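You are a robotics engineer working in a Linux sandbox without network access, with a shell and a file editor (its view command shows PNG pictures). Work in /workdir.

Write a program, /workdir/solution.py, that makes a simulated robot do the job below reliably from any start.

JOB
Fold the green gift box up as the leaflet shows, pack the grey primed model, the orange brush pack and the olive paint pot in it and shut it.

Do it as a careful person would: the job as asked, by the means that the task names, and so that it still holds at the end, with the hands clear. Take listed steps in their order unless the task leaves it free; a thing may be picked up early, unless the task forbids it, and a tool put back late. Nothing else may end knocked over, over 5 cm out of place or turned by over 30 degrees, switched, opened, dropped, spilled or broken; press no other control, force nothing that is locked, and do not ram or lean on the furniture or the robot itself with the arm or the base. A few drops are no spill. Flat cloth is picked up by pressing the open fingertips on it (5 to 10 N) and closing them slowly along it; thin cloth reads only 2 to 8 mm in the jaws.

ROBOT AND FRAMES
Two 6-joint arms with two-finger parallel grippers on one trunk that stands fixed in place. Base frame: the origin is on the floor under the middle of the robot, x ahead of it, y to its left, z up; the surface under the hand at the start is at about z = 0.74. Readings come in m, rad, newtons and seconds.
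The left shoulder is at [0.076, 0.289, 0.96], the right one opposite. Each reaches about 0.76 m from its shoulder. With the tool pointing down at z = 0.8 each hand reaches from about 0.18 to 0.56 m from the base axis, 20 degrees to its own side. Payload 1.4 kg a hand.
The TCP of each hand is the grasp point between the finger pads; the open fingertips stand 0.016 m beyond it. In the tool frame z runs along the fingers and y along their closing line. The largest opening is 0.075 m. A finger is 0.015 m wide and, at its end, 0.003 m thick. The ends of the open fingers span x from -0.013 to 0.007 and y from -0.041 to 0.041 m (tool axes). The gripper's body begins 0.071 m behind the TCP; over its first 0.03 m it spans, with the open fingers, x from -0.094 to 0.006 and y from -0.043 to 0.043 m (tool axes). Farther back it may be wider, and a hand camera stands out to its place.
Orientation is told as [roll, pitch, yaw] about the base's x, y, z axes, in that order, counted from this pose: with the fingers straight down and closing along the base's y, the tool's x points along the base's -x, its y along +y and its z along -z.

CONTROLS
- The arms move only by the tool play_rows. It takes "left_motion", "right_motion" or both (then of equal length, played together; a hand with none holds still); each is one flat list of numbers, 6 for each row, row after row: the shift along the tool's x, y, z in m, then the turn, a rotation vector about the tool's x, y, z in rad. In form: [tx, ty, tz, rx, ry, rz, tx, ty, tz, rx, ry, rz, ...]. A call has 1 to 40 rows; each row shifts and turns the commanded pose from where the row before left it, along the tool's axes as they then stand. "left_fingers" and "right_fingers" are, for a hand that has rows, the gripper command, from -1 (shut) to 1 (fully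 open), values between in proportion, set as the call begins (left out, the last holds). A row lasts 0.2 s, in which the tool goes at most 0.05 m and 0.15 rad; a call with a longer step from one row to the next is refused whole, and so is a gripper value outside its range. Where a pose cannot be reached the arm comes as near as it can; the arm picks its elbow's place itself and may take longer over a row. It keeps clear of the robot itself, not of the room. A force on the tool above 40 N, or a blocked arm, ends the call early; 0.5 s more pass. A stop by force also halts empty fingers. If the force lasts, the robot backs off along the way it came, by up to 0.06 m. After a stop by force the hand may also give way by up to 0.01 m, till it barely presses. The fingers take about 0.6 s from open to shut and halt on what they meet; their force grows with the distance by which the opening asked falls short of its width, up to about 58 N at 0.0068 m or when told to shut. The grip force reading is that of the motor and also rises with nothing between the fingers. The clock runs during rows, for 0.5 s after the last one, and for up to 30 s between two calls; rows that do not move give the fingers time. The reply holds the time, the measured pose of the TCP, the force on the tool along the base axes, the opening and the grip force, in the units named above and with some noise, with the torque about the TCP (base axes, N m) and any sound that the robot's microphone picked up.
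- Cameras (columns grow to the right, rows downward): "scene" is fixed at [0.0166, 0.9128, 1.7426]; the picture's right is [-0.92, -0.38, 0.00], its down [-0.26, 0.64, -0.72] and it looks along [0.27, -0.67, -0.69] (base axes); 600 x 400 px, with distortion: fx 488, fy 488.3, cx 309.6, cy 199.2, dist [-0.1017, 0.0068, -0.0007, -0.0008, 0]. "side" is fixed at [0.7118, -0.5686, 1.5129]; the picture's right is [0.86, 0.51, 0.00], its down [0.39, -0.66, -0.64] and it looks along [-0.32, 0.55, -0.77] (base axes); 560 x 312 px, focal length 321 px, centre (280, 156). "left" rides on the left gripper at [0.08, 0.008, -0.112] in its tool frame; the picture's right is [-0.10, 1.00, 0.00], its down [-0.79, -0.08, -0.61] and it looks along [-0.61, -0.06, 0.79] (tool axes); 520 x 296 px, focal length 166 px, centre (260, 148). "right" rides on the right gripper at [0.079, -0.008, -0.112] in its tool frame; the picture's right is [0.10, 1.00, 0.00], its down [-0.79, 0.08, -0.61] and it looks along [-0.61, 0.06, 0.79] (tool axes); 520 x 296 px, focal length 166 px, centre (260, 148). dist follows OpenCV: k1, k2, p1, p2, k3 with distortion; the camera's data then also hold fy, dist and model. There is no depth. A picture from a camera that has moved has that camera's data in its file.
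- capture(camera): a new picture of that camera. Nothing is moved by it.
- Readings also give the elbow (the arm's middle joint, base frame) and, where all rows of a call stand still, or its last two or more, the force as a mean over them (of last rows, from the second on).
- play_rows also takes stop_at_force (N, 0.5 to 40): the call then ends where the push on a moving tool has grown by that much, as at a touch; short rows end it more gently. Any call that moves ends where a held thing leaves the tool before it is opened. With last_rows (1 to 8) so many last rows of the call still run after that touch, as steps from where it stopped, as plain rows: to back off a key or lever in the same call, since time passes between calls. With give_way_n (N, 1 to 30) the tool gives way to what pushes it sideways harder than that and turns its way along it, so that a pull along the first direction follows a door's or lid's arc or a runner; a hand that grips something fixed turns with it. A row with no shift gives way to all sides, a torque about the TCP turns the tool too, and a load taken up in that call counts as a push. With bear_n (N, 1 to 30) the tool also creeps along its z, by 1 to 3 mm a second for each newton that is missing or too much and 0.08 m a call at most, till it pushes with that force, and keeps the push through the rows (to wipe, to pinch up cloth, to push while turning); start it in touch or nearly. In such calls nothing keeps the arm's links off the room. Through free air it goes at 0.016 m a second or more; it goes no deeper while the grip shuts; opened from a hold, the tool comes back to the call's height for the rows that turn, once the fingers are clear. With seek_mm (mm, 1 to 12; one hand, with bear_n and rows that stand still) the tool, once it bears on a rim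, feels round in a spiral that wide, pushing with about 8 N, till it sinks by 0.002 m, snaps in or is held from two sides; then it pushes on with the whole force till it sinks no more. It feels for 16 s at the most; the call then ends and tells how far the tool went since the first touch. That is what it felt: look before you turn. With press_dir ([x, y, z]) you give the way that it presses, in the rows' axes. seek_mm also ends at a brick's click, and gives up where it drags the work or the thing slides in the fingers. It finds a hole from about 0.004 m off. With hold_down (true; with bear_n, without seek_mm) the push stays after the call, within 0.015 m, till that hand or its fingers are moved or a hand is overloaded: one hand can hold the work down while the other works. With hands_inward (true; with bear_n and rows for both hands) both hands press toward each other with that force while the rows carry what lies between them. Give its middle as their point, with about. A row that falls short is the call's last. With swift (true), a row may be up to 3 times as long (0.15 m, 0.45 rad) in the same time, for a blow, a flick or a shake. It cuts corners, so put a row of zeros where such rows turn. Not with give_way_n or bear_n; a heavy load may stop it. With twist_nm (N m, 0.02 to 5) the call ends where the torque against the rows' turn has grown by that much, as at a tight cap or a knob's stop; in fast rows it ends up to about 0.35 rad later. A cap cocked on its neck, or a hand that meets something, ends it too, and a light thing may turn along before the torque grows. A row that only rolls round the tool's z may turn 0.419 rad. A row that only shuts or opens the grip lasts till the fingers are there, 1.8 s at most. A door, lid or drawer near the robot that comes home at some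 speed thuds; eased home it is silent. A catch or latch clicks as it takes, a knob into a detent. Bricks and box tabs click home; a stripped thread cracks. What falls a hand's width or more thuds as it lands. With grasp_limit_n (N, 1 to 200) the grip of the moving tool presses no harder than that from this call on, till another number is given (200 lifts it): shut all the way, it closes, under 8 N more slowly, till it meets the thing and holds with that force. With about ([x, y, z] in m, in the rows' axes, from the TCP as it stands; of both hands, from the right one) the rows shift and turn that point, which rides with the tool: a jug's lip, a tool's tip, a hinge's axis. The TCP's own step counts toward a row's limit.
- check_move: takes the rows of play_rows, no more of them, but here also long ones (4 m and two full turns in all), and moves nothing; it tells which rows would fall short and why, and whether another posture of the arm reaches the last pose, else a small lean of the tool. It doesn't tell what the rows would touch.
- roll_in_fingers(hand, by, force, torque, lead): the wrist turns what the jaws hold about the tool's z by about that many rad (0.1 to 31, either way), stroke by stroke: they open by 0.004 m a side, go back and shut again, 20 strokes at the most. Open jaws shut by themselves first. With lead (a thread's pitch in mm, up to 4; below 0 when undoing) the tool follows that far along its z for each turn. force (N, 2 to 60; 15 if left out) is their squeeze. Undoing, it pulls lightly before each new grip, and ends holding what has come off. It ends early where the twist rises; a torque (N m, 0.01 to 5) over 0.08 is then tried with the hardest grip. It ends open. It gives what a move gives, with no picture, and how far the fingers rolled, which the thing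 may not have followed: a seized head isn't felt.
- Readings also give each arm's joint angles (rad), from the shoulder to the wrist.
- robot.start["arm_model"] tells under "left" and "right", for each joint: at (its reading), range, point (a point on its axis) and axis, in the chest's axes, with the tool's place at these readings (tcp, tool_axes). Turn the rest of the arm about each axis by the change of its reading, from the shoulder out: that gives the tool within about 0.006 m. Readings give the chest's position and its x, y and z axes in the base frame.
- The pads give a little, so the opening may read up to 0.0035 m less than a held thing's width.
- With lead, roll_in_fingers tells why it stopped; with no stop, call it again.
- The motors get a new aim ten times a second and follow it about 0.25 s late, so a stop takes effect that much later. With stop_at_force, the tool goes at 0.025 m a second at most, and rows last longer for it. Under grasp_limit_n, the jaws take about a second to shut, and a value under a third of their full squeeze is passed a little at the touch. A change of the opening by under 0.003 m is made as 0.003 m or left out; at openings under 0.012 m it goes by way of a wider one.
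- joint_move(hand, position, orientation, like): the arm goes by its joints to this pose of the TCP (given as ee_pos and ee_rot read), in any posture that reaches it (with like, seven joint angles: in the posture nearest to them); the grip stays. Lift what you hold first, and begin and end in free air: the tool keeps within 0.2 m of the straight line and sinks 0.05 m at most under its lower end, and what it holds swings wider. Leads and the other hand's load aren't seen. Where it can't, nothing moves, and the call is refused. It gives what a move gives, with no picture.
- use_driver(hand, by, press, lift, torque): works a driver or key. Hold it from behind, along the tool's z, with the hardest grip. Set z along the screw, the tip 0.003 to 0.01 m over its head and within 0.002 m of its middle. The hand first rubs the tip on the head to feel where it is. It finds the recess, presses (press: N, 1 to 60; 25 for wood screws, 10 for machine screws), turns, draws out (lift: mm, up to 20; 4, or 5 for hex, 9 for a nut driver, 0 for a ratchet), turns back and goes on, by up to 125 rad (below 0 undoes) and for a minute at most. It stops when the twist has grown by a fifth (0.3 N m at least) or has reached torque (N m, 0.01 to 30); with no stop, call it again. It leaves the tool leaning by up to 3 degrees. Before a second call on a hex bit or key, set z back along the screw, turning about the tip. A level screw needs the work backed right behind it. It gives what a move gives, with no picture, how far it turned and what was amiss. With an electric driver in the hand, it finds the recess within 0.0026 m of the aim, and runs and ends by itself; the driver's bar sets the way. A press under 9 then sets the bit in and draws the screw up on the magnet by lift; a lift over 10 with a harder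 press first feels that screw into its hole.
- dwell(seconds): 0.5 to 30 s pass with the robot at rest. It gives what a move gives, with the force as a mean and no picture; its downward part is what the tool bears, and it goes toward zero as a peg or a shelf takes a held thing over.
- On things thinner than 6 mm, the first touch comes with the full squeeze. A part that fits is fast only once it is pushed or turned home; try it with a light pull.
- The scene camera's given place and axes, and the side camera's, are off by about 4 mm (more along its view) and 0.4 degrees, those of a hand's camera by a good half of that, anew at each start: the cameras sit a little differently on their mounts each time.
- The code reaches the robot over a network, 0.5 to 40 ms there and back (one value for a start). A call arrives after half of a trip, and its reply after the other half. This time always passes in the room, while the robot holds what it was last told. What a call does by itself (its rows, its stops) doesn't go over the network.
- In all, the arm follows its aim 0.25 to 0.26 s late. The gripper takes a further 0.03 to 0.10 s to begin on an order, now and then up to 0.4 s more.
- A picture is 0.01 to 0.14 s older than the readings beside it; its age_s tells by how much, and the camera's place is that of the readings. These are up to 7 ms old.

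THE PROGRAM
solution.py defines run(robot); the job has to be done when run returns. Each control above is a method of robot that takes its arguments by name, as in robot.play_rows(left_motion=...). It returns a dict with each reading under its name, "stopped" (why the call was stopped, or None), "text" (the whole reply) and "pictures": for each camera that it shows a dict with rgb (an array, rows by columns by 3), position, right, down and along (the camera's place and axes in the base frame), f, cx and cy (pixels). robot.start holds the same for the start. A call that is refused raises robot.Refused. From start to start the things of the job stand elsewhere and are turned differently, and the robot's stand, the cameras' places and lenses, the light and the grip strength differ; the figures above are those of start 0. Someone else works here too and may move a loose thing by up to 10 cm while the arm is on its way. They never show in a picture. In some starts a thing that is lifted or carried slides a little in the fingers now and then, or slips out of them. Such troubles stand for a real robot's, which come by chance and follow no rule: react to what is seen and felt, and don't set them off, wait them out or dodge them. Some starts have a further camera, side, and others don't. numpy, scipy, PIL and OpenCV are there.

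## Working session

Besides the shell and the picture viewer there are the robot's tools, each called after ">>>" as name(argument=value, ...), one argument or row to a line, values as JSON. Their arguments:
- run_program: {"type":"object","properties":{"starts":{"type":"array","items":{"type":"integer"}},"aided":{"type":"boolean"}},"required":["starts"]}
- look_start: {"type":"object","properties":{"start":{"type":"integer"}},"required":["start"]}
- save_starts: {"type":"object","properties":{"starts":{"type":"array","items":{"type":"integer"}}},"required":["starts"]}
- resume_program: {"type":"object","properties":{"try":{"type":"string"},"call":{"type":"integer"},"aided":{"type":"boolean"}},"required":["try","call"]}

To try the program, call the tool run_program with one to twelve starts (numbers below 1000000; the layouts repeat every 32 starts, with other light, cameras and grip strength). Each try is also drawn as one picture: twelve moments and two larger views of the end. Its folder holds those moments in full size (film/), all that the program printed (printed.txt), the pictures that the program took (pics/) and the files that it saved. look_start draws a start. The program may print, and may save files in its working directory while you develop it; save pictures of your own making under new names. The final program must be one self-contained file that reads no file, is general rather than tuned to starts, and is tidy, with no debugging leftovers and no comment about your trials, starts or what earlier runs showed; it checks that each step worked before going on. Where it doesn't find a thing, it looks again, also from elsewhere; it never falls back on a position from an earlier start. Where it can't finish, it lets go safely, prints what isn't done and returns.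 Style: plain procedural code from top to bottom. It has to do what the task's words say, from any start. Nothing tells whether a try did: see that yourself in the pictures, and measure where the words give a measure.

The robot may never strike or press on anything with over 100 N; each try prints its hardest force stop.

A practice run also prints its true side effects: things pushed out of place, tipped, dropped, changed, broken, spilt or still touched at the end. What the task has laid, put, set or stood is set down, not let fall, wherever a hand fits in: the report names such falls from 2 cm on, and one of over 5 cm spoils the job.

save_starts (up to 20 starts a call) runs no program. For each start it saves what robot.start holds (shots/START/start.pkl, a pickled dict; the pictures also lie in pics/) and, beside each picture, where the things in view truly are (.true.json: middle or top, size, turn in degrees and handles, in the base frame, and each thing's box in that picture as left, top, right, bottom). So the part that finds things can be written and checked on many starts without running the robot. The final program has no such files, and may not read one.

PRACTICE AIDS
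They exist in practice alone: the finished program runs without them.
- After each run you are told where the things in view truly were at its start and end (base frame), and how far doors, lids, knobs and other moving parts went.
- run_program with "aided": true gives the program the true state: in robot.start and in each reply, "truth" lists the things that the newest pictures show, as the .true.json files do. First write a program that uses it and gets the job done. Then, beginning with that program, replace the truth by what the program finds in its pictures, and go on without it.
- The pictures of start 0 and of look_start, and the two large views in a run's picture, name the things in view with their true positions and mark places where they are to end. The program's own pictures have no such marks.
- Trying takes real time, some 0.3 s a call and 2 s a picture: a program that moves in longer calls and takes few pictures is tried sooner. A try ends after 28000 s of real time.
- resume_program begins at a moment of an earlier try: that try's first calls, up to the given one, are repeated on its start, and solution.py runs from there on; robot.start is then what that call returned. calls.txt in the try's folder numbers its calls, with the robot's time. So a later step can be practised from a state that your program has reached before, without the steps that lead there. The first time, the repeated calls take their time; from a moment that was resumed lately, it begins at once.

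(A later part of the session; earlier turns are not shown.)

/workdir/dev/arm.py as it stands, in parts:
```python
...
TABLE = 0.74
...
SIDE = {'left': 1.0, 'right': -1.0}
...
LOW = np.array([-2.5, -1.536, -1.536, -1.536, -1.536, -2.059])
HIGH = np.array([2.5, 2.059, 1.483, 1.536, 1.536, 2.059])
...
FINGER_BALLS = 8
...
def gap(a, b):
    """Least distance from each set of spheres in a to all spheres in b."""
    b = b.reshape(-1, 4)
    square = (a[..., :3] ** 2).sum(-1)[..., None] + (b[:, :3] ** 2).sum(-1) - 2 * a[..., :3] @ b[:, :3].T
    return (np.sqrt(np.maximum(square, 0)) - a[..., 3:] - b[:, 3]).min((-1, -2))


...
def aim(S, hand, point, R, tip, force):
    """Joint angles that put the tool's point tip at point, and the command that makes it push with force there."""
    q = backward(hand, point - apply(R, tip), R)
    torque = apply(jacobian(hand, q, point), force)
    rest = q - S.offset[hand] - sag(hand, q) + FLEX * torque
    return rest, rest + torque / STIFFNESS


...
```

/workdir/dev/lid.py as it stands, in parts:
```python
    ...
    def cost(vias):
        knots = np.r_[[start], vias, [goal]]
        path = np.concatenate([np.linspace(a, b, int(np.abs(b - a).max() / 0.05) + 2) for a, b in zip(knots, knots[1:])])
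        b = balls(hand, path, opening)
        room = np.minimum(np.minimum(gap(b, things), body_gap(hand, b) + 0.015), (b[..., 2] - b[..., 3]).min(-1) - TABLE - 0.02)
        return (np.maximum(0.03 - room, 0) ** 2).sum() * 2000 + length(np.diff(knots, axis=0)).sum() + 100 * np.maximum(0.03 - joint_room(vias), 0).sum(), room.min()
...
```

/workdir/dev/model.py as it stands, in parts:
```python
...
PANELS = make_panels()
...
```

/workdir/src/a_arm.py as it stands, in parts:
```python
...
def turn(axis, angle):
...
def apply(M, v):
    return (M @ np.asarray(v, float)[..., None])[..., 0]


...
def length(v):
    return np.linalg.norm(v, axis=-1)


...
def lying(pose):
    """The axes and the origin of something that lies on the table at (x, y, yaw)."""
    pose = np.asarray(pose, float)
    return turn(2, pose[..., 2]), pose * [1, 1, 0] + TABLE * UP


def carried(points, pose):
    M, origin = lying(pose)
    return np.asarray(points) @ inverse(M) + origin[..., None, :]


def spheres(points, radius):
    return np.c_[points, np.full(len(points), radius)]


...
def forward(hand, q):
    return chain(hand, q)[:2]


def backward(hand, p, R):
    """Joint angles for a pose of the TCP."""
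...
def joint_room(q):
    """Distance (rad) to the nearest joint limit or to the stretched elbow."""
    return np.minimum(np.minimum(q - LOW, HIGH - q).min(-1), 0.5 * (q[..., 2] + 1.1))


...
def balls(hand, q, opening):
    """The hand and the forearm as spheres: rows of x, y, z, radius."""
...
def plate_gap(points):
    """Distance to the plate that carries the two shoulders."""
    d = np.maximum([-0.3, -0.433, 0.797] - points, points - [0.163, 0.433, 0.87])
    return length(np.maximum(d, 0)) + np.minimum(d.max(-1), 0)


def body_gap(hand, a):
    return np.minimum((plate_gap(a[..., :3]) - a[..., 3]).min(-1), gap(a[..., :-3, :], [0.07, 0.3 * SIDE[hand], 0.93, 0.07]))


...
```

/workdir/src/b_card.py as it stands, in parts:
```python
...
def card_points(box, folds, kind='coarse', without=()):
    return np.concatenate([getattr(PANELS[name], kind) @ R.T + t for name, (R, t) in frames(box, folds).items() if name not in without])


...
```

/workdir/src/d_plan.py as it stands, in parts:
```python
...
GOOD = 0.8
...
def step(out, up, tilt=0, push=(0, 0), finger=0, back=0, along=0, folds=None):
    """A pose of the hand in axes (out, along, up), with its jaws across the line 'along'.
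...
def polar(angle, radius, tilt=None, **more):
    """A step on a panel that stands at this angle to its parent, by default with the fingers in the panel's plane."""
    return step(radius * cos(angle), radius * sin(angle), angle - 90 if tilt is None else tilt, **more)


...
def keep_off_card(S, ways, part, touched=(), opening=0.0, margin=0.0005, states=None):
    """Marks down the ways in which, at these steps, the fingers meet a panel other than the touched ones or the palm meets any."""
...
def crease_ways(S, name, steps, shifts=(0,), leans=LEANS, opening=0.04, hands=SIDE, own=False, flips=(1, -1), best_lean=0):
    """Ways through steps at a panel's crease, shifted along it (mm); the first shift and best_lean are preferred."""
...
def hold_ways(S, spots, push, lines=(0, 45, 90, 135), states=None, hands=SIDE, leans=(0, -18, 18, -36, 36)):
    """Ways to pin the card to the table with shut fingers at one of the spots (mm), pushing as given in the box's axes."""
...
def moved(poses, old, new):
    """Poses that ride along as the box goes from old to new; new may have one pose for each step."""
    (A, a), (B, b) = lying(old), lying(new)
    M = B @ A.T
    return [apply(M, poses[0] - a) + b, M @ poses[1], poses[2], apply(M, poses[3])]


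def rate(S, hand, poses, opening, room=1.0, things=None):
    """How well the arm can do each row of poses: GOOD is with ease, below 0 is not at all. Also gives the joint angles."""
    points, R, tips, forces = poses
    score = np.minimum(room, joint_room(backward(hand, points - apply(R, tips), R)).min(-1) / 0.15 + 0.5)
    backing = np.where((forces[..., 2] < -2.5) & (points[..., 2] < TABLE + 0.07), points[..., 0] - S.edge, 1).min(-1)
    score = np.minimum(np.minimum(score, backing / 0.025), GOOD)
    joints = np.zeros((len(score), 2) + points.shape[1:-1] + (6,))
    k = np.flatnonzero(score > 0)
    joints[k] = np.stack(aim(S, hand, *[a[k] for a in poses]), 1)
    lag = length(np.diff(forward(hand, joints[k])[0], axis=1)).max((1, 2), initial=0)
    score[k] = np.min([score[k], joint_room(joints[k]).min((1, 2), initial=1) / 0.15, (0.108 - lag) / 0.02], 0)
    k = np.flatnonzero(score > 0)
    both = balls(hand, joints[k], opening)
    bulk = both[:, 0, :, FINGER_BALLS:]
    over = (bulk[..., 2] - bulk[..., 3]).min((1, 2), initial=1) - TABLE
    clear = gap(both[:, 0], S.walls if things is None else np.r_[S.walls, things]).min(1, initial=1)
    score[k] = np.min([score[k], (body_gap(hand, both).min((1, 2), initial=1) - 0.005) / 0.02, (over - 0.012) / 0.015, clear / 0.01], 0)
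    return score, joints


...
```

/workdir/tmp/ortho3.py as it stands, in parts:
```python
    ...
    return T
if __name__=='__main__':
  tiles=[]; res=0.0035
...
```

```bash
cd /workdir/src
python3 - <<'E'
s=open('d_plan.py').read()
s=s[:s.index('def rate(')]+'''def rate(S, hand, poses, opening, room=1.0, things=()):
    """How well the arm can do each row of poses (GOOD is with ease, 0 not at all), and its spheres at rest and as commanded."""
    points, R, tips, forces = poses
    backing = np.where((forces[..., 2] < -2.5) & (points[..., 2] < TABLE + 0.07), points[..., 0] - S.edge, 1).min(-1)
    score = np.minimum(np.minimum(room, backing / 0.025), joint_room(backward(hand, points - apply(R, tips), R)).min(-1) / 0.15 + 0.5)
    k = np.flatnonzero(score > 0)
    joints = np.stack(aim(S, hand, *[a[k] for a in poses]), 1)
    lag = length(np.diff(forward(hand, joints)[0], axis=1)).max((1, 2))
    score[k] = np.min([score[k], joint_room(joints).min((1, 2)) / 0.15, (0.108 - lag) / 0.02], 0)
    shapes, k = balls(hand, joints[score[k] > 0], opening), k[score[k] > 0]
    bulk = shapes[:, 0, :, FINGER_BALLS:]
    over = (bulk[..., 2] - bulk[..., 3]).min((1, 2)) - TABLE
    clear = gap(shapes[:, 0], np.concatenate([S.walls, *things])).min(1)
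    score[k] = np.min([score[k], (body_gap(hand, shapes).min((1, 2)) - 0.005) / 0.02, (over - 0.012) / 0.015, clear / 0.01], 0)
    return np.minimum(score, GOOD), dict(zip(k, shapes))


def options(S, sets, box, things=()):
    """The ways of these sets that a hand can do with the box at this pose, the best first."""
    found = []
    for ways in sets:
        poses = moved(ways.poses, ways.box, box)
        for hand in ways.hands:
            score, shapes = rate(S, hand, poses, ways.opening, ways.room, things)
            found += [SimpleNamespace(hand=hand, index=k, box=box, poses=[a[k] for a in poses], opening=ways.opening, shape=shapes[k],
                                      score=score[k], cost=ways.cost[k] / 2, states=ways.states) for k in np.flatnonzero(score > 0)]
    return sorted(found, key=lambda way: way.cost - way.score)


def card_room(S, points, box):
    """How well points of the card keep off the robot and the furniture, and the card stays on the table, with the box at this pose."""
    M, origin = lying(S.box)
    points, middle = carried((points - origin) @ M, box), carried((card_points(S.box, S.folds) - origin) @ M, box).mean(0)
    return min((plate_gap(points).min() - 0.004) / 0.015, gap(spheres(points, 0), S.walls) / 0.012, (min(middle[0], box[0]) - S.edge - 0.035) / 0.03)


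def job(work, aid=(), meet=(slice(None), [3]), in_line=(0, 1.0)):
    """Sets of ways for the working hand and for the aiding hand.

    meet: the steps of each at which the hands must keep apart; in_line: an axis of the box, and how far apart along it the hands may push."""
    return SimpleNamespace(work=work, aid=aid, meet=meet, in_line=in_line)


def choose(S, task, box, things=()):
    """The score and the best way, or pair of ways, for a job with the box at this pose."""
    limit = card_room(S, task.work[0].card, box)
    workers = options(S, task.work, box, things) if limit > 0 else []
    if not workers or not task.aid:
        return (min(limit, workers[0].score), workers[:1]) if workers else (0, [])
    helpers, best, top = options(S, task.aid, box, things), (0, []), -0.5
    axis = turn(2, box[2])[:, task.in_line[0]]
    for way in workers[:40]:
        near = [h for h in helpers if h.hand != way.hand and min(way.score, h.score) - way.cost - h.cost > top
                and abs((h.poses[0][-1] - way.poses[0][2]) @ axis) <= task.in_line[1]][:100]
        if near:
            apart = gap(np.array([h.shape[:, task.meet[1]].reshape(-1, 4) for h in near]), way.shape[:, task.meet[0]])
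            for helper, space in zip(near, (apart - 0.018) / 0.02):
                score = min(way.score, helper.score, space)
                if score > 0 and score - way.cost - helper.cost > top:
                    top, best = score - way.cost - helper.cost, (min(score, limit), [way, helper])
    return best


'''
open('d_plan.py','w').write(s)
E
cat > f_jobs.py <<'E'
def sweep_job(S):
    def edge(roll, push, lift, out=48):
        return step(out, -1.4, -10 - roll / 2, (-push, lift), 22, folds={'roll': roll, 'near side': roll})
    steps = [step(60, 40, -10, finger=22), step(60, 7, -10, finger=22), step(60, -1.4, -10, (0, -3), 22), step(48, -1.4, -10, (-7, -2), 22)]
    steps += [edge(roll, 7, 1.4 * min(1, roll / 12)) for roll in (1, 6, 12, 20, 30, 40, 48, 56)]
    steps += [edge(45, 7, 0.3), edge(35, 5, 0.3), edge(26, 4, 0.3), edge(24, 0, 0, 73)]
    tipped = [{**S.folds, 'roll': roll, 'near side': roll} for roll in (20, 40, 58)]
    work = crease_ways(S, 'far side', steps, (0, -20, 20, -40, 40), range(-24, 25, 12), 0.044)
    aid = hold_ways(S, [(-104.4, y) for y in (0, -30, 30)], (3.5, 0, -17), [0], tipped)
    return job([work], [aid], in_line=(1, 0.021))


def fold_steps(name, radius):
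    up = [polar(angle, radius, push=(0, -3 - 2 * (angle > 100)), folds={name: angle, 'roll': 0}) for angle in (55, 72, 90, 108, 125)]
    down = [polar(angle, radius, push=(0, -2), folds={name: angle, 'roll': 0}) for angle in (108, 90, 72)]
    return up + down + [polar(72, radius, back=55, folds={name: 70, 'roll': 0})]


def far_side_job(S, hands=SIDE):
    tilt = -35 - S.folds['roll']
    steps = [step(32, 0, tilt, back=back) for back in (25, -12)] + fold_steps('far side', 21)
    return job([crease_ways(S, 'far side', steps, (0, -20, 20, -40, 40), opening=0.055, hands=hands)])


def near_side_job(S):
    steps = [step(62, 40, -40, finger=21), step(62, 7, -40, finger=21), step(62, -1.4, -40, (0, -3), 21), step(30, -1.4, -40, (-4, -3), 21),
             step(28, -1.4, -40, (-2, -3), 5)] + fold_steps('near side', 34)
    return job([crease_ways(S, 'near side', steps, (0, -25, 25, -50, 50), range(-24, 25, 12), 0.036)])


def press_job(S, name):
    def onto(angle, radius, *push):
        return polar(angle, radius, 0, push=push, finger=-3, folds={name: angle})
    steps = [step(50, 74, finger=-3), step(45, 29, finger=-3), onto(100, 33, -3, 0), onto(125, 34, -4, -4), onto(138, 35, -4, -9), onto(147, 35, -5, -16),
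             onto(138, 35, -2, -5), onto(115, 34, -1, 0), step(20, 34, finger=-3), step(20, 74, finger=-3)]
    aid = hold_ways(S, [(x, y) for x in (0, -40, 40) for y in (-100, 100, -150, 160)], PANELS[name].axes @ [2, 0, -14])
    return job([crease_ways(S, name, steps, (0, -20, 20), range(-24, 25, 12), 0.0)], [aid])


def ear_job(S, name, top):
    now, side = S.folds[name], {PANELS[name].parent: 88}
    first, rest = max(now + 10, 10), 0.6 * top + 4
    def at(angle, radius=36, **more):
        return polar(angle, radius, folds={name: angle, **side}, **more)
    middle = (first + now) / 2
    steps = [polar(middle, 38, first - 90, back=back) for back in (50, 0)]
    steps += [at(angle) for angle in np.linspace(first, top, 5)] + [at((top + rest) / 2), at(rest), at(rest, back=50)]
    work = crease_ways(S, name, steps, [0], [s * a for s in (1, -1) for a in (90, 78, 102, 66, 114)], 0.04, best_lean=90)
    aid = hold_ways(S, [(x, y) for x in (0, -60, 60) for y in (-40, 40, -150, 160)], (0, 0, -12))
    aid.cost += 4 * length(aid.spot / 1000 - PANELS[name].crease[:2])
    return job([keep_off_card(S, work, range(2, 7), [name])], [aid])


def front_job(S):
    def link(wall, inner, *push, roll=0):
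        folds = {'front wall': wall, 'wall top': inner - wall, 'roll': roll}
        return step(49 * cos(wall) + 25 * cos(inner), 49 * sin(wall) + 25 * sin(inner), inner - 90, push or (0, 0), folds=folds)
    steps = [step(125, 69, -46, finger=28), step(115, 13, -46, finger=28), step(80, 13, -46, finger=28), step(78, 13, -46),
             link(25, 55, 0, 3), link(50, 70, -4, 3), link(75, 80, -5, 1), link(90, 88, -5, 0), link(80, 85), link(58, 78), link(58, 78)]
    steps[-1].back = 0.06
    work = crease_ways(S, 'front wall', steps, [-50], opening=0.05)
    sign = 1.0
    steps = [step(10, 79, -3), polar(87, 26, -3), step(0, 70, -3), step(1, 40, -2, (0, -5)), step(1, 26, -2, (0, -8), along=4 * sign),
             step(1, 26, -2, (0, -8), along=5 * sign), polar(90, 26, 2), step(0, 79)]
    aid = crease_ways(S, 'near side', steps, (-15, -30), opening=0.03)
    return job([work], [aid], (slice(2, 9), slice(2, 6)))


def upright_job(S, name, angle):
    steps = [polar(90, 28, back=50), polar(90, 28), polar(angle, 28, folds={name: angle})]
    return job([keep_off_card(S, crease_ways(S, name, steps, (0, -20, 20)), [1], [name], 0.04)])


def roll_job(S):
    def upon(angle, radius, normal, toward):
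        c, s = cos(angle), sin(angle)
        return step(-radius * s + 1.4 * c, 49 + radius * c + 1.4 * s, 0, (toward * s - normal * c, -normal * s - toward * c), -29)
    steps = [step(85, 119, finger=-29), step(85, 65, finger=-29), step(40, 71, 0, (-1, 0), -29), upon(0, 36, 3, 0), upon(25, 32, 5, 1.5),
             upon(45, 24, 7, 3), upon(65, 18, 10, 3), upon(85, 17, 13, 2), upon(100, 17, 17, 0), step(-16, 43, 0, (2, -24), -29),
             step(-16, 24, 0, (3, -8), -29), step(-3, 17, 0, (0, -4)), step(-3, 11, 0, (0, -20)), step(-3, 11), step(-3, 63),
             step(-6, 61), step(-6, 51, 0, (0, -10)), step(-6, 51, 0, (0, -20)), step(-6, 51, 0, (0, -30)), step(-6, 51), step(-3, 90)]
    work = crease_ways(S, 'front wall', steps, (0, -12, 12), range(-24, 25, 12), 0.055)
    aid = hold_ways(S, [(x, y) for x in (0, -20, 20) for y in (13, 28, 43)], (0, -2, -18))
    return job([work], [aid], in_line=(0, 0.021))


def wall_grip(S, steps, shifts=(0, -25, 25)):
    return crease_ways(S, 'front wall', steps, shifts, range(-30, 31, 15), 0.045)


def back_job(S):
    def tray(pitch, push, back=0):
        return step(-3.3, 23, push=(0, -push), back=back, folds={'pitch': pitch})
    def flap(pitch, wall, lid, back=0, push=0):
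        return step(19, 0, -90, (3 * push, 1.5 * push), back=back, folds={'pitch': pitch, 'back wall': wall, 'lid': lid})
    aid = wall_grip(S, [tray(0, 0, 60), tray(0, 0), tray(12, 3), tray(25, 3), tray(12, 4), tray(0, 8)])
    steps = [flap(25, 0, 0, 60), flap(25, 0, 0), flap(12, 13, 0)] + [flap(0, wall, 0, push=1) for wall in (25, 45, 70, 91)]
    steps += [flap(0, 93, 30), flap(0, 70, 21), flap(0, 54, 12), flap(0, 54, 12, 50)]
    work = crease_ways(S, 'flap', steps, (0, -30, 30), range(-30, 31, 15), 0.06, own=True)
    return job([work], [aid], (slice(None), [5]))


def twist_job(S, name, first, top, shifts):
    now, wall, rest = S.folds[name], S.folds['back wall'], 0.595 * top + 2
    middle, last, work = (first + now) / 2 if now > 30 else first, max(rest, first - 10), []
    for end in (15, 30, 45, 60, 75):
        steps = [polar(middle, 20, first - 90, back=back) for back in (45, 0)] + [polar(first, 20, folds={name: first})]
        steps += [polar(angle, 20, folds={name: angle, 'back wall': wall + (end - wall) * share})
                  for angle, share in (((first + top) / 2, 0.5), (top, 1), ((top + rest) / 2, 0.5))]
        steps += [polar(last, 20, folds={name: last}), polar(last, 20, back=45, folds={name: rest})]
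        work.append(keep_off_card(S, crease_ways(S, name, steps, shifts, range(-75, 76, 15), 0.03), (2, 3, 4), [name]))
        work[-1].cost += abs(end - wall) / 200
    aid = wall_grip(S, [step(-3.3, 23, back=60), step(-3.3, 23), step(-3.3, 23, push=(0, -8))])
    return job(work, [aid], (slice(None), [2]))


def shut_job(S):
    def ledge(out, up, tilt, *push):
        return step(out, up, tilt, push or (0, 0))
    def lid(wall, angle, tilt, push, out=122, off=0, finger=0, brace=0):
        a = wall + angle
        return step(out, -3 - off, -tilt - a, (-brace * cos(a), push + brace * sin(a)), finger, folds={'back wall': wall, 'lid': angle})
    steps = [ledge(-5, 90, -30), ledge(-13, 66, -30), ledge(-13, 55, -30, 0, -3), ledge(-13, 55, -30, -2, -17), ledge(-13, 55, -30, 0, -3),
             ledge(-11, 60, -30), ledge(34, 70, -30), ledge(30, 72, -12), ledge(18, 72, -12, -1.5, 0), ledge(4, 64, -12, -3.5, 0),
             ledge(-8, 60, -12, -4.5, 0), ledge(-6, 54, -12, -4.5, -2), ledge(-4, 55, -12, -3, 0), ledge(25, 60, -12), ledge(30, 120, -12)]
    aid = crease_ways(S, 'front wall', steps, [0], (0, -10, 10, -20, 20), 0.04, flips=[0])
    wall = S.folds['back wall']
    steps = [lid(wall, 0, 58, 0, 175, 22), lid(wall, 0, 58, 0, 125, 12), lid(50, 0, 58, 0.5), lid(70, 0, 55, 1), lid(90, 0, 52, 1.5), lid(90, 20, 48, 2),
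             lid(90, 40, 45, 2.3, 100), lid(90, 48, 42, 2.6, 72)]
    steps += [lid(90, angle, tilt, push, out, 0, -37, brace) for angle, tilt, push, out, brace in (
        (48, 42, 2.6, 70, 0), (57, 40, 3, 64, 0), (66, 40, 3.2, 58, 0), (66, 40, 3.2, 56, 1), (67, 40, 3.2, 56, 3), (68, 40, 3.2, 56, 4),
        (77, 36, 6, 58, 4), (84, 32, 9, 58, 2), (90, 26, 16, 64, 0), (90, 26, 0, 64, 0))] + [lid(90, 90, 26, 0, 60, 60, -37)]
    work = crease_ways(S, 'lid', steps, [0], range(-30, 31, 15), 0.07, own=True)
    return job([work], [aid], (slice(0, 6), [3]))


E
cat > /workdir/tmp/maps.py <<'E'
import sys,time,pickle
src=''.join(open(f'/workdir/src/{n}.py').read() for n in ('a_arm','b_card','d_plan','f_jobs'))
exec(src)
def state(**f):
    folds={n:0.0 for n in HINGES}; folds['roll']=0; folds.update({k.replace('_',' '):v for k,v in f.items()})
    return SimpleNamespace(offset={h:np.zeros(6) for h in SIDE},box=np.array([0.4,0.05,0.]),folds=folds,edge=0.0,walls=np.array([[2,0,0,0.01]]))
sides=dict(near_side=90,far_side=90); ears=dict(sides,near_front_ear=78,far_front_ear=78,near_back_ear=88,far_back_ear=88)
eo=dict(sides,near_front_ear=-20,far_front_ear=-20,near_back_ear=-20,far_back_ear=-20)
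tray=dict(ears,near_front_ear=90,far_front_ear=90,front_wall=90,wall_top=88,inner_wall=92); back=dict(tray,back_wall=42)
JOBS={'sweep':(state(),sweep_job),'far':(state(roll=13,near_side=13),far_side_job),'near':(state(near_side=16,far_side=67),near_side_job),
 'pressF':(state(near_side=67,far_side=67),lambda S:press_job(S,'far side')),'pressN':(state(near_side=67,far_side=90),lambda S:press_job(S,'near side')),
 'earFF':(state(**eo),lambda S:ear_job(S,'far front ear',130)),'earNF':(state(**eo),lambda S:ear_job(S,'near front ear',130)),
 'earFB':(state(**eo),lambda S:ear_job(S,'far back ear',148)),'earNB':(state(**eo),lambda S:ear_job(S,'near back ear',148)),
 'front':(state(**ears),front_job),'upF':(state(**dict(ears,front_wall=58)),lambda S:upright_job(S,'far side',92)),'roll':(state(**dict(ears,front_wall=58,wall_top=10)),roll_job),'back':(state(**tray),back_job),
 'wF1':(state(**back),lambda S:twist_job(S,'far wing',45,105,(0,20,-22))),'wF2':(state(**back,far_wing=52),lambda S:twist_job(S,'far wing',95,152,(0,20,-22))),
 'wN1':(state(**back),lambda S:twist_job(S,'near wing',45,105,(0,20,-22))),'wN2':(state(**back,near_wing=52),lambda S:twist_job(S,'near wing',95,152,(0,20,-22))),
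 'flap':(state(**back,near_wing=89,far_wing=89),lambda S:twist_job(S,'flap',35,120,(0,-30,30))),'shut':(state(**back,near_wing=89,far_wing=89,flap=62),shut_job)}
if __name__=='__main__':
  edge=float(sys.argv[1]); xs=eval(sys.argv[2]); ys=np.arange(-0.04,0.13,0.04); yaws=np.arange(-20,51,10)
  for name in (sys.argv[3:] or JOBS):
    S,f=JOBS[name]; S.edge=edge; t=time.time(); task=f(S); t1=time.time()-t
    M=np.array([[[choose(S,task,np.array([x,y,np.radians(a)]))[0] for a in yaws] for y in ys] for x in xs])
    print(f'{name} make {t1:.1f}s choose {(time.time()-t-t1)/M.size:.2f}s   rows y={ys.round(2)}, cols yaw -20..50, blocks x={xs}')
    for j in range(len(ys)): print('   ','  |  '.join(''.join('.' if v<=0.05 else str(int(v*10+0.01)) for v in M[i,j]) for i in range(len(xs))))
    sys.stdout.flush()
E
cd /workdir; export OMP_NUM_THREADS=1 OPENBLAS_NUM_THREADS=1; (python3 tmp/maps.py 0.2 "[0.36,0.38,0.40,0.42,0.44,0.46]" sweep far near pressF pressN earFF earNF earFB earNB > tmp/m1.txt 2>&1 &) ; python3 tmp/maps.py 0.2 "[0.36,0.38,0.40,0.42,0.44,0.46]" front upF roll back wF1 wF2 wN1 wN2 flap shut > tmp/m2.txt 2>&1; sleep 20; cat tmp/m1.txt tmp/m2.txt
```

```text
sweep make 0.0s choose 0.02s   rows y=[-0.04  0.    0.04  0.08  0.12], cols yaw -20..50, blocks x=[0.36, 0.38, 0.4, 0.42, 0.44, 0.46]
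    ........  |  ........  |  ........  |  ........  |  ........  |  ........
    ........  |  ........  |  ........  |  ........  |  ........  |  ........
    ........  |  ........  |  ........  |  ........  |  ........  |  ........
    ........  |  ........  |  ........  |  ........  |  ........  |  ........
    ........  |  ........  |  .......0  |  ........  |  ........  |  ........
far make 0.0s choose 0.01s   rows y=[-0.04  0.    0.04  0.08  0.12], cols yaw -20..50, blocks x=[0.36, 0.38, 0.4, 0.42, 0.44, 0.46]
    8...8888  |  8...6888  |  .....888  |  .....788  |  .....288  |  ......88
    8...8888  |  8...8888  |  .....888  |  .....888  |  .....388  |  ......88
    8...8888  |  6...8888  |  .....888  |  .....888  |  .....188  |  ......88
    8...8888  |  2...2888  |  .....888  |  .....878  |  ......88  |  ......88
    8...5888  |  .....888  |  .....887  |  .....488  |  ......88  |  ......88
near make 0.0s choose 0.01s   rows y=[-0.04  0.    0.04  0.08  0.12], cols yaw -20..50, blocks x=[0.36, 0.38, 0.4, 0.42, 0.44, 0.46]
    ........  |  ........  |  .......1  |  2....56.  |  4...0882  |  84205883
    ........  |  ........  |  ......52  |  .....585  |  3...3888  |  82228888
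    ........  |  .......1  |  ......68  |  ....2888  |  0...4888  |  50248888
    ........  |  .......5  |  ......78  |  ....2888  |  ....7888  |  2.268888
    ........  |  .......6  |  ......78  |  ....2888  |  ...18888  |  ..268888
pressF make 0.1s choose 0.06s   rows y=[-0.04  0.    0.04  0.08  0.12], cols yaw -20..50, blocks x=[0.36, 0.38, 0.4, 0.42, 0.44, 0.46]
    88878888  |  88433888  |  83311388  |  22...278  |  1....037  |  ......15
    88388887  |  83238888  |  31.13888  |  1...1388  |  .....268  |  .....028
    87888887  |  33488888  |  11338888  |  ...22888  |  ....1388  |  .....138
    78788888  |  57888888  |  .4688888  |  ..237888  |  ....2788  |  ....1288
    88888888  |  88888888  |  .7888888  |  ..548888  |  ..233888  |  ....2378
pressN make 0.1s choose 0.11s   rows y=[-0.04  0.    0.04  0.08  0.12], cols yaw -20..50, blocks x=[0.36, 0.38, 0.4, 0.42, 0.44, 0.46]
    87378888  |  88888888  |  88888888  |  88888888  |  88888888  |  88788888
    87378888  |  88888888  |  88888888  |  88888888  |  88888888  |  88888888
    87378888  |  88888888  |  88888888  |  88888888  |  88888888  |  88888888
    87378888  |  87888888  |  88888888  |  88888888  |  88888888  |  88888888
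    87378888  |  88888888  |  88888888  |  88888888  |  88888888  |  88888888
earFF make 0.1s choose 0.04s   rows y=[-0.04  0.    0.04  0.08  0.12], cols yaw -20..50, blocks x=[0.36, 0.38, 0.4, 0.42, 0.44, 0.46]
    8888888.  |  888888..  |  88888...  |  88887...  |  8888....  |  8883....
    888888..  |  888884..  |  88888...  |  8888....  |  8888....  |  888.....
    888887..  |  88888...  |  88885...  |  8888....  |  8753....  |  2.......
    88888...  |  ..887...  |  ..74....  |  ........  |  ........  |  ........
    8..0....  |  ........  |  ........  |  ........  |  ........  |  ........
earNF make 0.1s choose 0.09s   rows y=[-0.04  0.    0.04  0.08  0.12], cols yaw -20..50, blocks x=[0.36, 0.38, 0.4, 0.42, 0.44, 0.46]
    .8888888  |  .8888888  |  .8888888  |  38888888  |  38888888  |  48888888
    ..888888  |  .1888888  |  .3888888  |  55888887  |  55888887  |  55888888
    ..588888  |  ..688888  |  .4888887  |  55888888  |  55888887  |  55888888
    ...88888  |  ...88888  |  .4588888  |  55588888  |  55588888  |  55588888
    ...58888  |  ...58888  |  .4568888  |  55588888  |  55568888  |  55558888
earFB make 0.1s choose 0.03s   rows y=[-0.04  0.    0.04  0.08  0.12], cols yaw -20..50, blocks x=[0.36, 0.38, 0.4, 0.42, 0.44, 0.46]
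    8866....  |  8866....  |  .146....  |  ........  |  ........  |  ........
    78781...  |  88863...  |  88884...  |  .8886...  |  ...25...  |  ........
    77876...  |  88878...  |  88888...  |  78888...  |  .8888...  |  .34682..
    778771..  |  888872..  |  888774..  |  887775..  |  .87786..  |  .67787..
    777777..  |  888778..  |  887778..  |  887788..  |  .87788..  |  .68888..
front make 0.0s choose 0.03s   rows y=[-0.04  0.    0.04  0.08  0.12], cols yaw -20..50, blocks x=[0.36, 0.38, 0.4, 0.42, 0.44, 0.46]
    ........  |  .0......  |  .3......  |  65......  |  67......  |  68......
    ........  |  .5......  |  .7......  |  68......  |  67......  |  67......
    ........  |  .6......  |  .61.....  |  664.....  |  675.....  |  777.....
    ..7.....  |  .67.....  |  .77.....  |  677.....  |  677.....  |  677.....
    ..71....  |  .673....  |  .774....  |  6776....  |  6776....  |  6756....
upF make 0.0s choose 0.00s   rows y=[-0.04  0.    0.04  0.08  0.12], cols yaw -20..50, blocks x=[0.36, 0.38, 0.4, 0.42, 0.44, 0.46]
    88888888  |  88888888  |  88888888  |  88878888  |  88888888  |  88788888
    88888888  |  88888888  |  88888888  |  88888888  |  88888888  |  88888888
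    88888888  |  88888888  |  88888888  |  87888888  |  88888888  |  88788888
    88888888  |  88888888  |  88888888  |  88888888  |  88888888  |  87888888
    88888888  |  88888888  |  88888888  |  88888888  |  78888888  |  87888888
roll make 0.1s choose 0.16s   rows y=[-0.04  0.    0.04  0.08  0.12], cols yaw -20..50, blocks x=[0.36, 0.38, 0.4, 0.42, 0.44, 0.46]
    6444443.  |  6444442.  |  5444441.  |  4444411.  |  434331..  |  43342...
    7444444.  |  44444410  |  4444431.  |  443442..  |  43343...  |  3333....
    4444442.  |  4444420.  |  443442..  |  44343...  |  4332....  |  222.....
    444442..  |  443422..  |  44322...  |  2222....  |  .00.....  |  ........
    23232...  |  1222....  |  ..0.....  |  ........  |  ........  |  ........
back make 0.0s choose 0.01s   rows y=[-0.04  0.    0.04  0.08  0.12], cols yaw -20..50, blocks x=[0.36, 0.38, 0.4, 0.42, 0.44, 0.46]
    ........  |  ........  |  ........  |  ........  |  ........  |  ........
    ........  |  ........  |  ........  |  ........  |  ........  |  ........
    ........  |  ........  |  ........  |  ........  |  ........  |  ........
    ........  |  ........  |  ........  |  ........  |  ........  |  ........
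    ........  |  ........  |  ........  |  ........  |  ........  |  ........
wF1 make 0.2s choose 0.02s   rows y=[-0.04  0.    0.04  0.08  0.12], cols yaw -20..50, blocks x=[0.36, 0.38, 0.4, 0.42, 0.44, 0.46]
    ..88....  |  ..388...  |  ...886..  |  ...8883.  |  ...5888.  |  ....8888
    ..88....  |  ...88...  |  ...886..  |  ...8883.  |  ...3888.  |  ....8888
    ..38....  |  ...88...  |  ...886..  |  ...6883.  |  ....888.  |  ....8888
    ...8....  |  ...88...  |  ...686..  |  ....883.  |  ....878.  |  ....8888
    ...8....  |  ...48...  |  ....86..  |  ....883.  |  ....888.  |  ....3888
wF2 make 0.2s choose 0.03s   rows y=[-0.04  0.    0.04  0.08  0.12], cols yaw -20..50, blocks x=[0.36, 0.38, 0.4, 0.42, 0.44, 0.46]
    2533....  |  ..333...  |  ...135..  |  .....33.  |  ......2.  |  .......1
    4353....  |  55533...  |  .35333..  |  ...3333.  |  ....145.  |  ......35
    8585....  |  87553...  |  654533..  |  .355353.  |  ..05555.  |  ....2445
    8886....  |  88886...  |  888545..  |  8735553.  |  0355545.  |  ...55555
    8774....  |  88883...  |  887886..  |  8788553.  |  8865555.  |  31555555
wN1 make 0.2s choose 0.04s   rows y=[-0.04  0.    0.04  0.08  0.12], cols yaw -20..50, blocks x=[0.36, 0.38, 0.4, 0.42, 0.44, 0.46]
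    8884....  |  88882...  |  888881..  |  8888883.  |  8888878.  |  88888880
    8884....  |  88882...  |  888881..  |  8888883.  |  8888888.  |  88888888
    8882....  |  88871...  |  888882..  |  8888883.  |  8888888.  |  88888888
    888.....  |  8784....  |  888840..  |  7888883.  |  8888888.  |  88888888
    884.....  |  8772....  |  888810..  |  8888753.  |  7878888.  |  88888888
wN2 make 0.2s choose 0.02s   rows y=[-0.04  0.    0.04  0.08  0.12], cols yaw -20..50, blocks x=[0.36, 0.38, 0.4, 0.42, 0.44, 0.46]
    ..355...  |  ..3531..  |  ..1333..  |  ...3333.  |  ...3333.  |  ...33331
    ..355...  |  ..3531..  |  ..0333..  |  ...3333.  |  ...3333.  |  ...23333
    ..345...  |  ..3451..  |  ...333..  |  ...3333.  |  ...3333.  |  ....3333
    ..354...  |  ..2331..  |  ...333..  |  ...3333.  |  ...0332.  |  ....3333
    ..333...  |  ..0331..  |  ...333..  |  ...1333.  |  ....333.  |  ....3333
flap make 0.2s choose 0.03s   rows y=[-0.04  0.    0.04  0.08  0.12], cols yaw -20..50, blocks x=[0.36, 0.38, 0.4, 0.42, 0.44, 0.46]
    88885...  |  888881..  |  888884..  |  888885..  |  888888..  |  888888..
    88888...  |  888885..  |  8888880.  |  8888880.  |  8888782.  |  8888883.
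    88888...  |  888885..  |  8888881.  |  8888876.  |  8888887.  |  8888888.
    88887...  |  888885..  |  8887881.  |  88788881  |  88888882  |  88888883
    88888...  |  888885..  |  8888881.  |  88888881  |  88888888  |  88878888
shut make 0.0s choose 0.01s   rows y=[-0.04  0.    0.04  0.08  0.12], cols yaw -20..50, blocks x=[0.36, 0.38, 0.4, 0.42, 0.44, 0.46]
    .5888...  |  .68886..  |  .78886..  |  .688884.  |  .6888861  |  .587876.
    ..8883..  |  ..8886..  |  .18886..  |  .288880.  |  .388886.  |  .458786.
    ..4785..  |  ..6886..  |  ..7888..  |  ..68884.  |  ..58884.  |  ..68862.
    ...685..  |  ..0888..  |  ..28885.  |  ..38866.  |  ...7840.  |  ..1543..
    ...285..  |  ...3881.  |  ...5755.  |  ...662..  |  ...340..  |  ...1....
```

```bash
cd /workdir; cat > tmp/why.py <<'E'
exec(open('/workdir/tmp/maps.py').read().split("if __name__")[0])
np.set_printoptions(precision=2,suppress=True,linewidth=220)
def explain(S,ways,box,top=2):
    poses=moved(ways.poses,ways.box,box)
    for hand in ways.hands:
        points,R,tips,forces=poses
        J=np.stack(aim(S,hand,*poses),1); lag=length(np.diff(forward(hand,J)[0],axis=1))[:,0]
        sh=balls(hand,J,ways.opening); bulk=sh[:,0,:,FINGER_BALLS:]
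        C={'card':ways.room[:,None]+0*lag,'joint':joint_room(J).min(1)/0.15,'lag':(0.108-lag)/0.02,'body':(body_gap(hand,sh).min(1)-0.005)/0.02,'over':((bulk[...,2]-bulk[...,3]).min(-1)-TABLE-0.012)/0.015,
           'back':np.where((forces[...,2]<-2.5)&(points[...,2]<TABLE+0.07),points[...,0]-S.edge,1)/0.025,'wall':gap(sh[:,0],S.walls)/0.01}
        sc=np.min([c.min(1) for c in C.values()],0)
        for k in np.argsort(-sc)[:top]:
            if sc[k]<-1.5 and k!=sc.argmax(): continue
            s=''
            for n,c in C.items():
                if c[k].min()<0.8:
                    i=c[k].argmin(); s+=f' {n}={c[k].min():.2f}@{i}'
                    if n=='joint': q=J[k,joint_room(J[k,:,i]).argmin(),i]; s+=f'(q{np.minimum(q-LOW,HIGH-q).argmin()+1} {q.round(1)})'
            print('   ',hand,k,f'cost={ways.cost[k]:.2f}',s)
if __name__=='__main__':
    for a in sys.argv[2:]:
        name,*b=a.split(','); box=np.array([float(b[0]),float(b[1]),np.radians(float(b[2]))]); S,f=JOBS[name]; S.edge=float(sys.argv[1]); task=f(S)
        print(a,'card_room',round(card_room(S,task.work[0].card,box),2),'score',round(choose(S,task,box)[0],2))
        for w in task.work[:5]: explain(S,w,box,1)
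        print('  aid')
        for w in task.aid: explain(S,w,box,1)
E
python3 tmp/why.py 0.2 sweep,0.40,0.08,30 far,0.40,0.08,30 far,0.40,0.08,10 near,0.40,0.08,30 back,0.40,0.04,5 back,0.42,0.02,20 roll,0.39,0.05,5 front,0.39,0.06,5 wN2,0.44,0,21
```

```text
sweep,0.40,0.08,30 card_room 2.42 score 0
    left 0 cost=0.17 
    right 44 cost=0.25  joint=-0.79@15(q4 [ 0.7  1.4 -1.3  1.4  0.4  1.7])
  aid
    left 0 cost=0.00 
    right 0 cost=0.00 
far,0.40,0.08,30 card_room 3.41 score 0.8
    left 0 cost=0.25 
    right 69 cost=0.33  joint=-2.51@0(q4 [ 0.7  1.5 -1.3  1.9  0.7 -1.4])
  aid
far,0.40,0.08,10 card_room 5.11 score 0
    left 42 cost=0.33  joint=-1.19@0(q4 [-0.2  1.5 -1.3  1.7 -0.8  1.1])
    right 69 cost=0.33  joint=-1.13@0(q4 [ 0.6  1.5 -1.3  1.7  0.8 -1.1])
  aid
near,0.40,0.08,30 card_room 3.45 score 0
    left 48 cost=0.18  body=-0.02@2
    right 30 cost=0.27  joint=-1.98@9(q4 [ 0.9  1.5 -1.3  1.8  0.6 -1.2]) body=-2.00@2
  aid
back,0.40,0.04,5 card_room 5.32 score 0
    left 20 cost=0.27  joint=-0.74@7(q4 [-1.   0.9 -0.8  1.6  0.7 -1. ]) body=0.57@3
    right 10 cost=0.27  joint=-5.76@0(q4 [ 1.3  1.5 -1.3  2.4 -0.9  1.3]) body=-1.44@3
  aid
    left 19 cost=0.26 
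    right 7 cost=0.00 
back,0.42,0.02,20 card_room 3.71 score 0
    left 10 cost=0.27  joint=-2.91@7(q4 [-0.8  1.2 -1.3  2.   0.7 -1.1]) body=-0.03@0
    right 10 cost=0.27  joint=-4.97@0(q4 [ 1.4  1.5 -1.3  2.3 -1.   1.2]) body=-1.42@3
  aid
    left 24 cost=0.26  joint=-0.78@3(q4 [-1.   1.6 -1.3  1.6  0.6  1.9])
    right 7 cost=0.00 
roll,0.39,0.05,5 card_room 5.0 score 0.4
    left 17 cost=0.02  joint=-0.79@1(q4 [-0.9  1.4 -1.3  1.5  0.  -0.9]) lag=0.46@18
    right 17 cost=0.02 
  aid
    left 0 cost=0.00 
    right 255 cost=0.00 
front,0.39,0.06,5 card_room 5.01 score 0
    left 13 cost=0.25  joint=-3.12@0(q4 [-1.2  1.5 -1.3  2.   0.8 -1.2]) body=-0.84@0
    right 12 cost=0.17 
  aid
    left 11 cost=0.08 
    right 0 cost=0.25 
wN2,0.44,0,21 card_room 6.23 score 0.4
    left 40 cost=0.38  card=0.50@0
    right 58 cost=0.39  card=-3.50@0 joint=-4.56@4(q4 [ 0.8  1.7 -1.3  2.2  1.   1.5]) over=-0.31@4
    left 40 cost=0.31  card=0.50@0 joint=0.48@4(q4 [-0.3  1.  -0.2  1.5 -0.7  0.6])
    right 42 cost=0.52  card=-2.22@0 joint=-4.59@4(q4 [ 1.   1.5 -1.3  2.2 -0.2  1.5]) body=-0.06@4
    left 41 cost=0.37  card=0.31@0
    right 42 cost=0.47  card=-2.22@0 joint=-3.85@4(q4 [ 1.   1.5 -1.3  2.1 -0.1  1.3])
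    left 41 cost=0.44  card=0.31@0 joint=0.23@4(q4 [-0.4  0.9 -0.4  1.5 -0.5  0. ])
    right 42 cost=0.55  card=-2.22@0 joint=-3.23@4(q4 [ 0.9  1.4 -1.3  2.   0.   1.1])
    left 42 cost=0.62  card=-2.22@0 joint=0.69@4(q4 [-0.5  0.9 -0.4  1.4 -0.3 -0.3])
    right 42 cost=0.62  card=-2.22@0 joint=-2.78@4(q4 [ 0.8  1.4 -1.3  2.   0.2  0.9])
  aid
    left 3 cost=0.10 
    right 9 cost=0.21 
```

```bash
cd /workdir; grep -l "back_up\|front_up" dev/e*.py; grep -h "back_up\|front_up\|roll(" dev/e2[6-9].py dev/e3*.py | cut -c1-260; grep -h "pick" runs/05[01]_start22/printed.txt runs/07[5-7]_start22/printed.txt | head -30; cat >> tmp/why.py <<'E'
        W=options(S,task.work,box); H=options(S,task.aid,box); axis=turn(2,box[2])[:,task.in_line[0]]; out=[]
        for w in W[:30]:
            for h in H[:150]:
                if h.hand!=w.hand and abs((h.poses[0][-1]-w.poses[0][2])@axis)<=task.in_line[1] and min(w.score,h.score)>0.3:
                    g=[gap(h.shape[i,task.meet[1]].reshape(-1,4),w.shape[j,task.meet[0]]) for i,j in ((0,0),(1,1),(0,1),(1,0))]; out.append((min(g),np.array(g)*1e3,w.hand,round(w.score,1),round(h.score,1),round(w.cost+h.cost,2)))
        for o in sorted(out,key=lambda o:-o[0])[:2]: print('   pair',o[1].round(),*o[2:])
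E
python3 tmp/why.py 0.2 sweep,0.40,0.08,30 roll,0.39,0.05,5 front,0.39,0.06,5 | grep -v "^    "
```

```text
dev/e35.py
    roll(S); mark(S,'d')
    roll(S); mark(S,'d')
    a,b=back_up(S,0); park(S,'left'); S.a=a
pick  left shift=0 flip=1 lean=0 score=1.00 
pick  right shift=0 flip=-1 lean=0 score=0.93 
pick  left shift=20 flip=1 lean=-12 score=1.00 
pick  right shift=0 flip=-1 lean=0 score=0.98 
pick 0.7223755022067423
pick  left shift=40 flip=1 lean=0 score=0.99 
pick  right shift=0 flip=-1 lean=-18 score=0.34 
pick 0.3370374204318535
pick right back ear left -1 192.00000000000003 1 0.59 (0.0, 0.16) 0.04
pick right back ear left -1 204.0 1 1.0 (-0.06, -0.15) 1.0
pick left back ear left -1 0.0 1 1.0 (0.06, -0.15) 1.0
pick -0.07081913916393076
pick  left shift=20 flip=1 lean=0 score=1.00 
pick 0.7148819773661241 [-0.105 -0.02   0.   ] 0.0 -1 -0.20943951023931956
pick right spot 0 head 90 flip 1 1.0 0.91
pick left spot 0 head -60 flip -1 1.0 0.91
pick 1.0 [-0.12 -0.    0.  ] 0.012 -1 0.0
pick right spot 0 head 90 flip 1 1.0 0.91
pick left spot 0 head -60 flip -1 1.0 0.91
sweep,0.40,0.08,30 card_room 2.42 score 0
  aid
   pair [12. 14. -1. 33.] left 0.8 0.8 0.2
   pair [15. -8. -6. 20.] left 0.5 0.8 0.06
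roll,0.39,0.05,5 card_room 5.0 score 0.4
  aid
   pair [26. 50. 27. 49.] right 0.8 0.8 0.09
   pair [26. 51. 28. 51.] right 0.7 0.8 0.11
front,0.39,0.06,5 card_room 5.01 score 0
  aid
   pair [16.  3.  1. 20.] right 0.7 0.8 0.14
   pair [16. -1. -1. 17.] right 0.8 0.8 0.18
```

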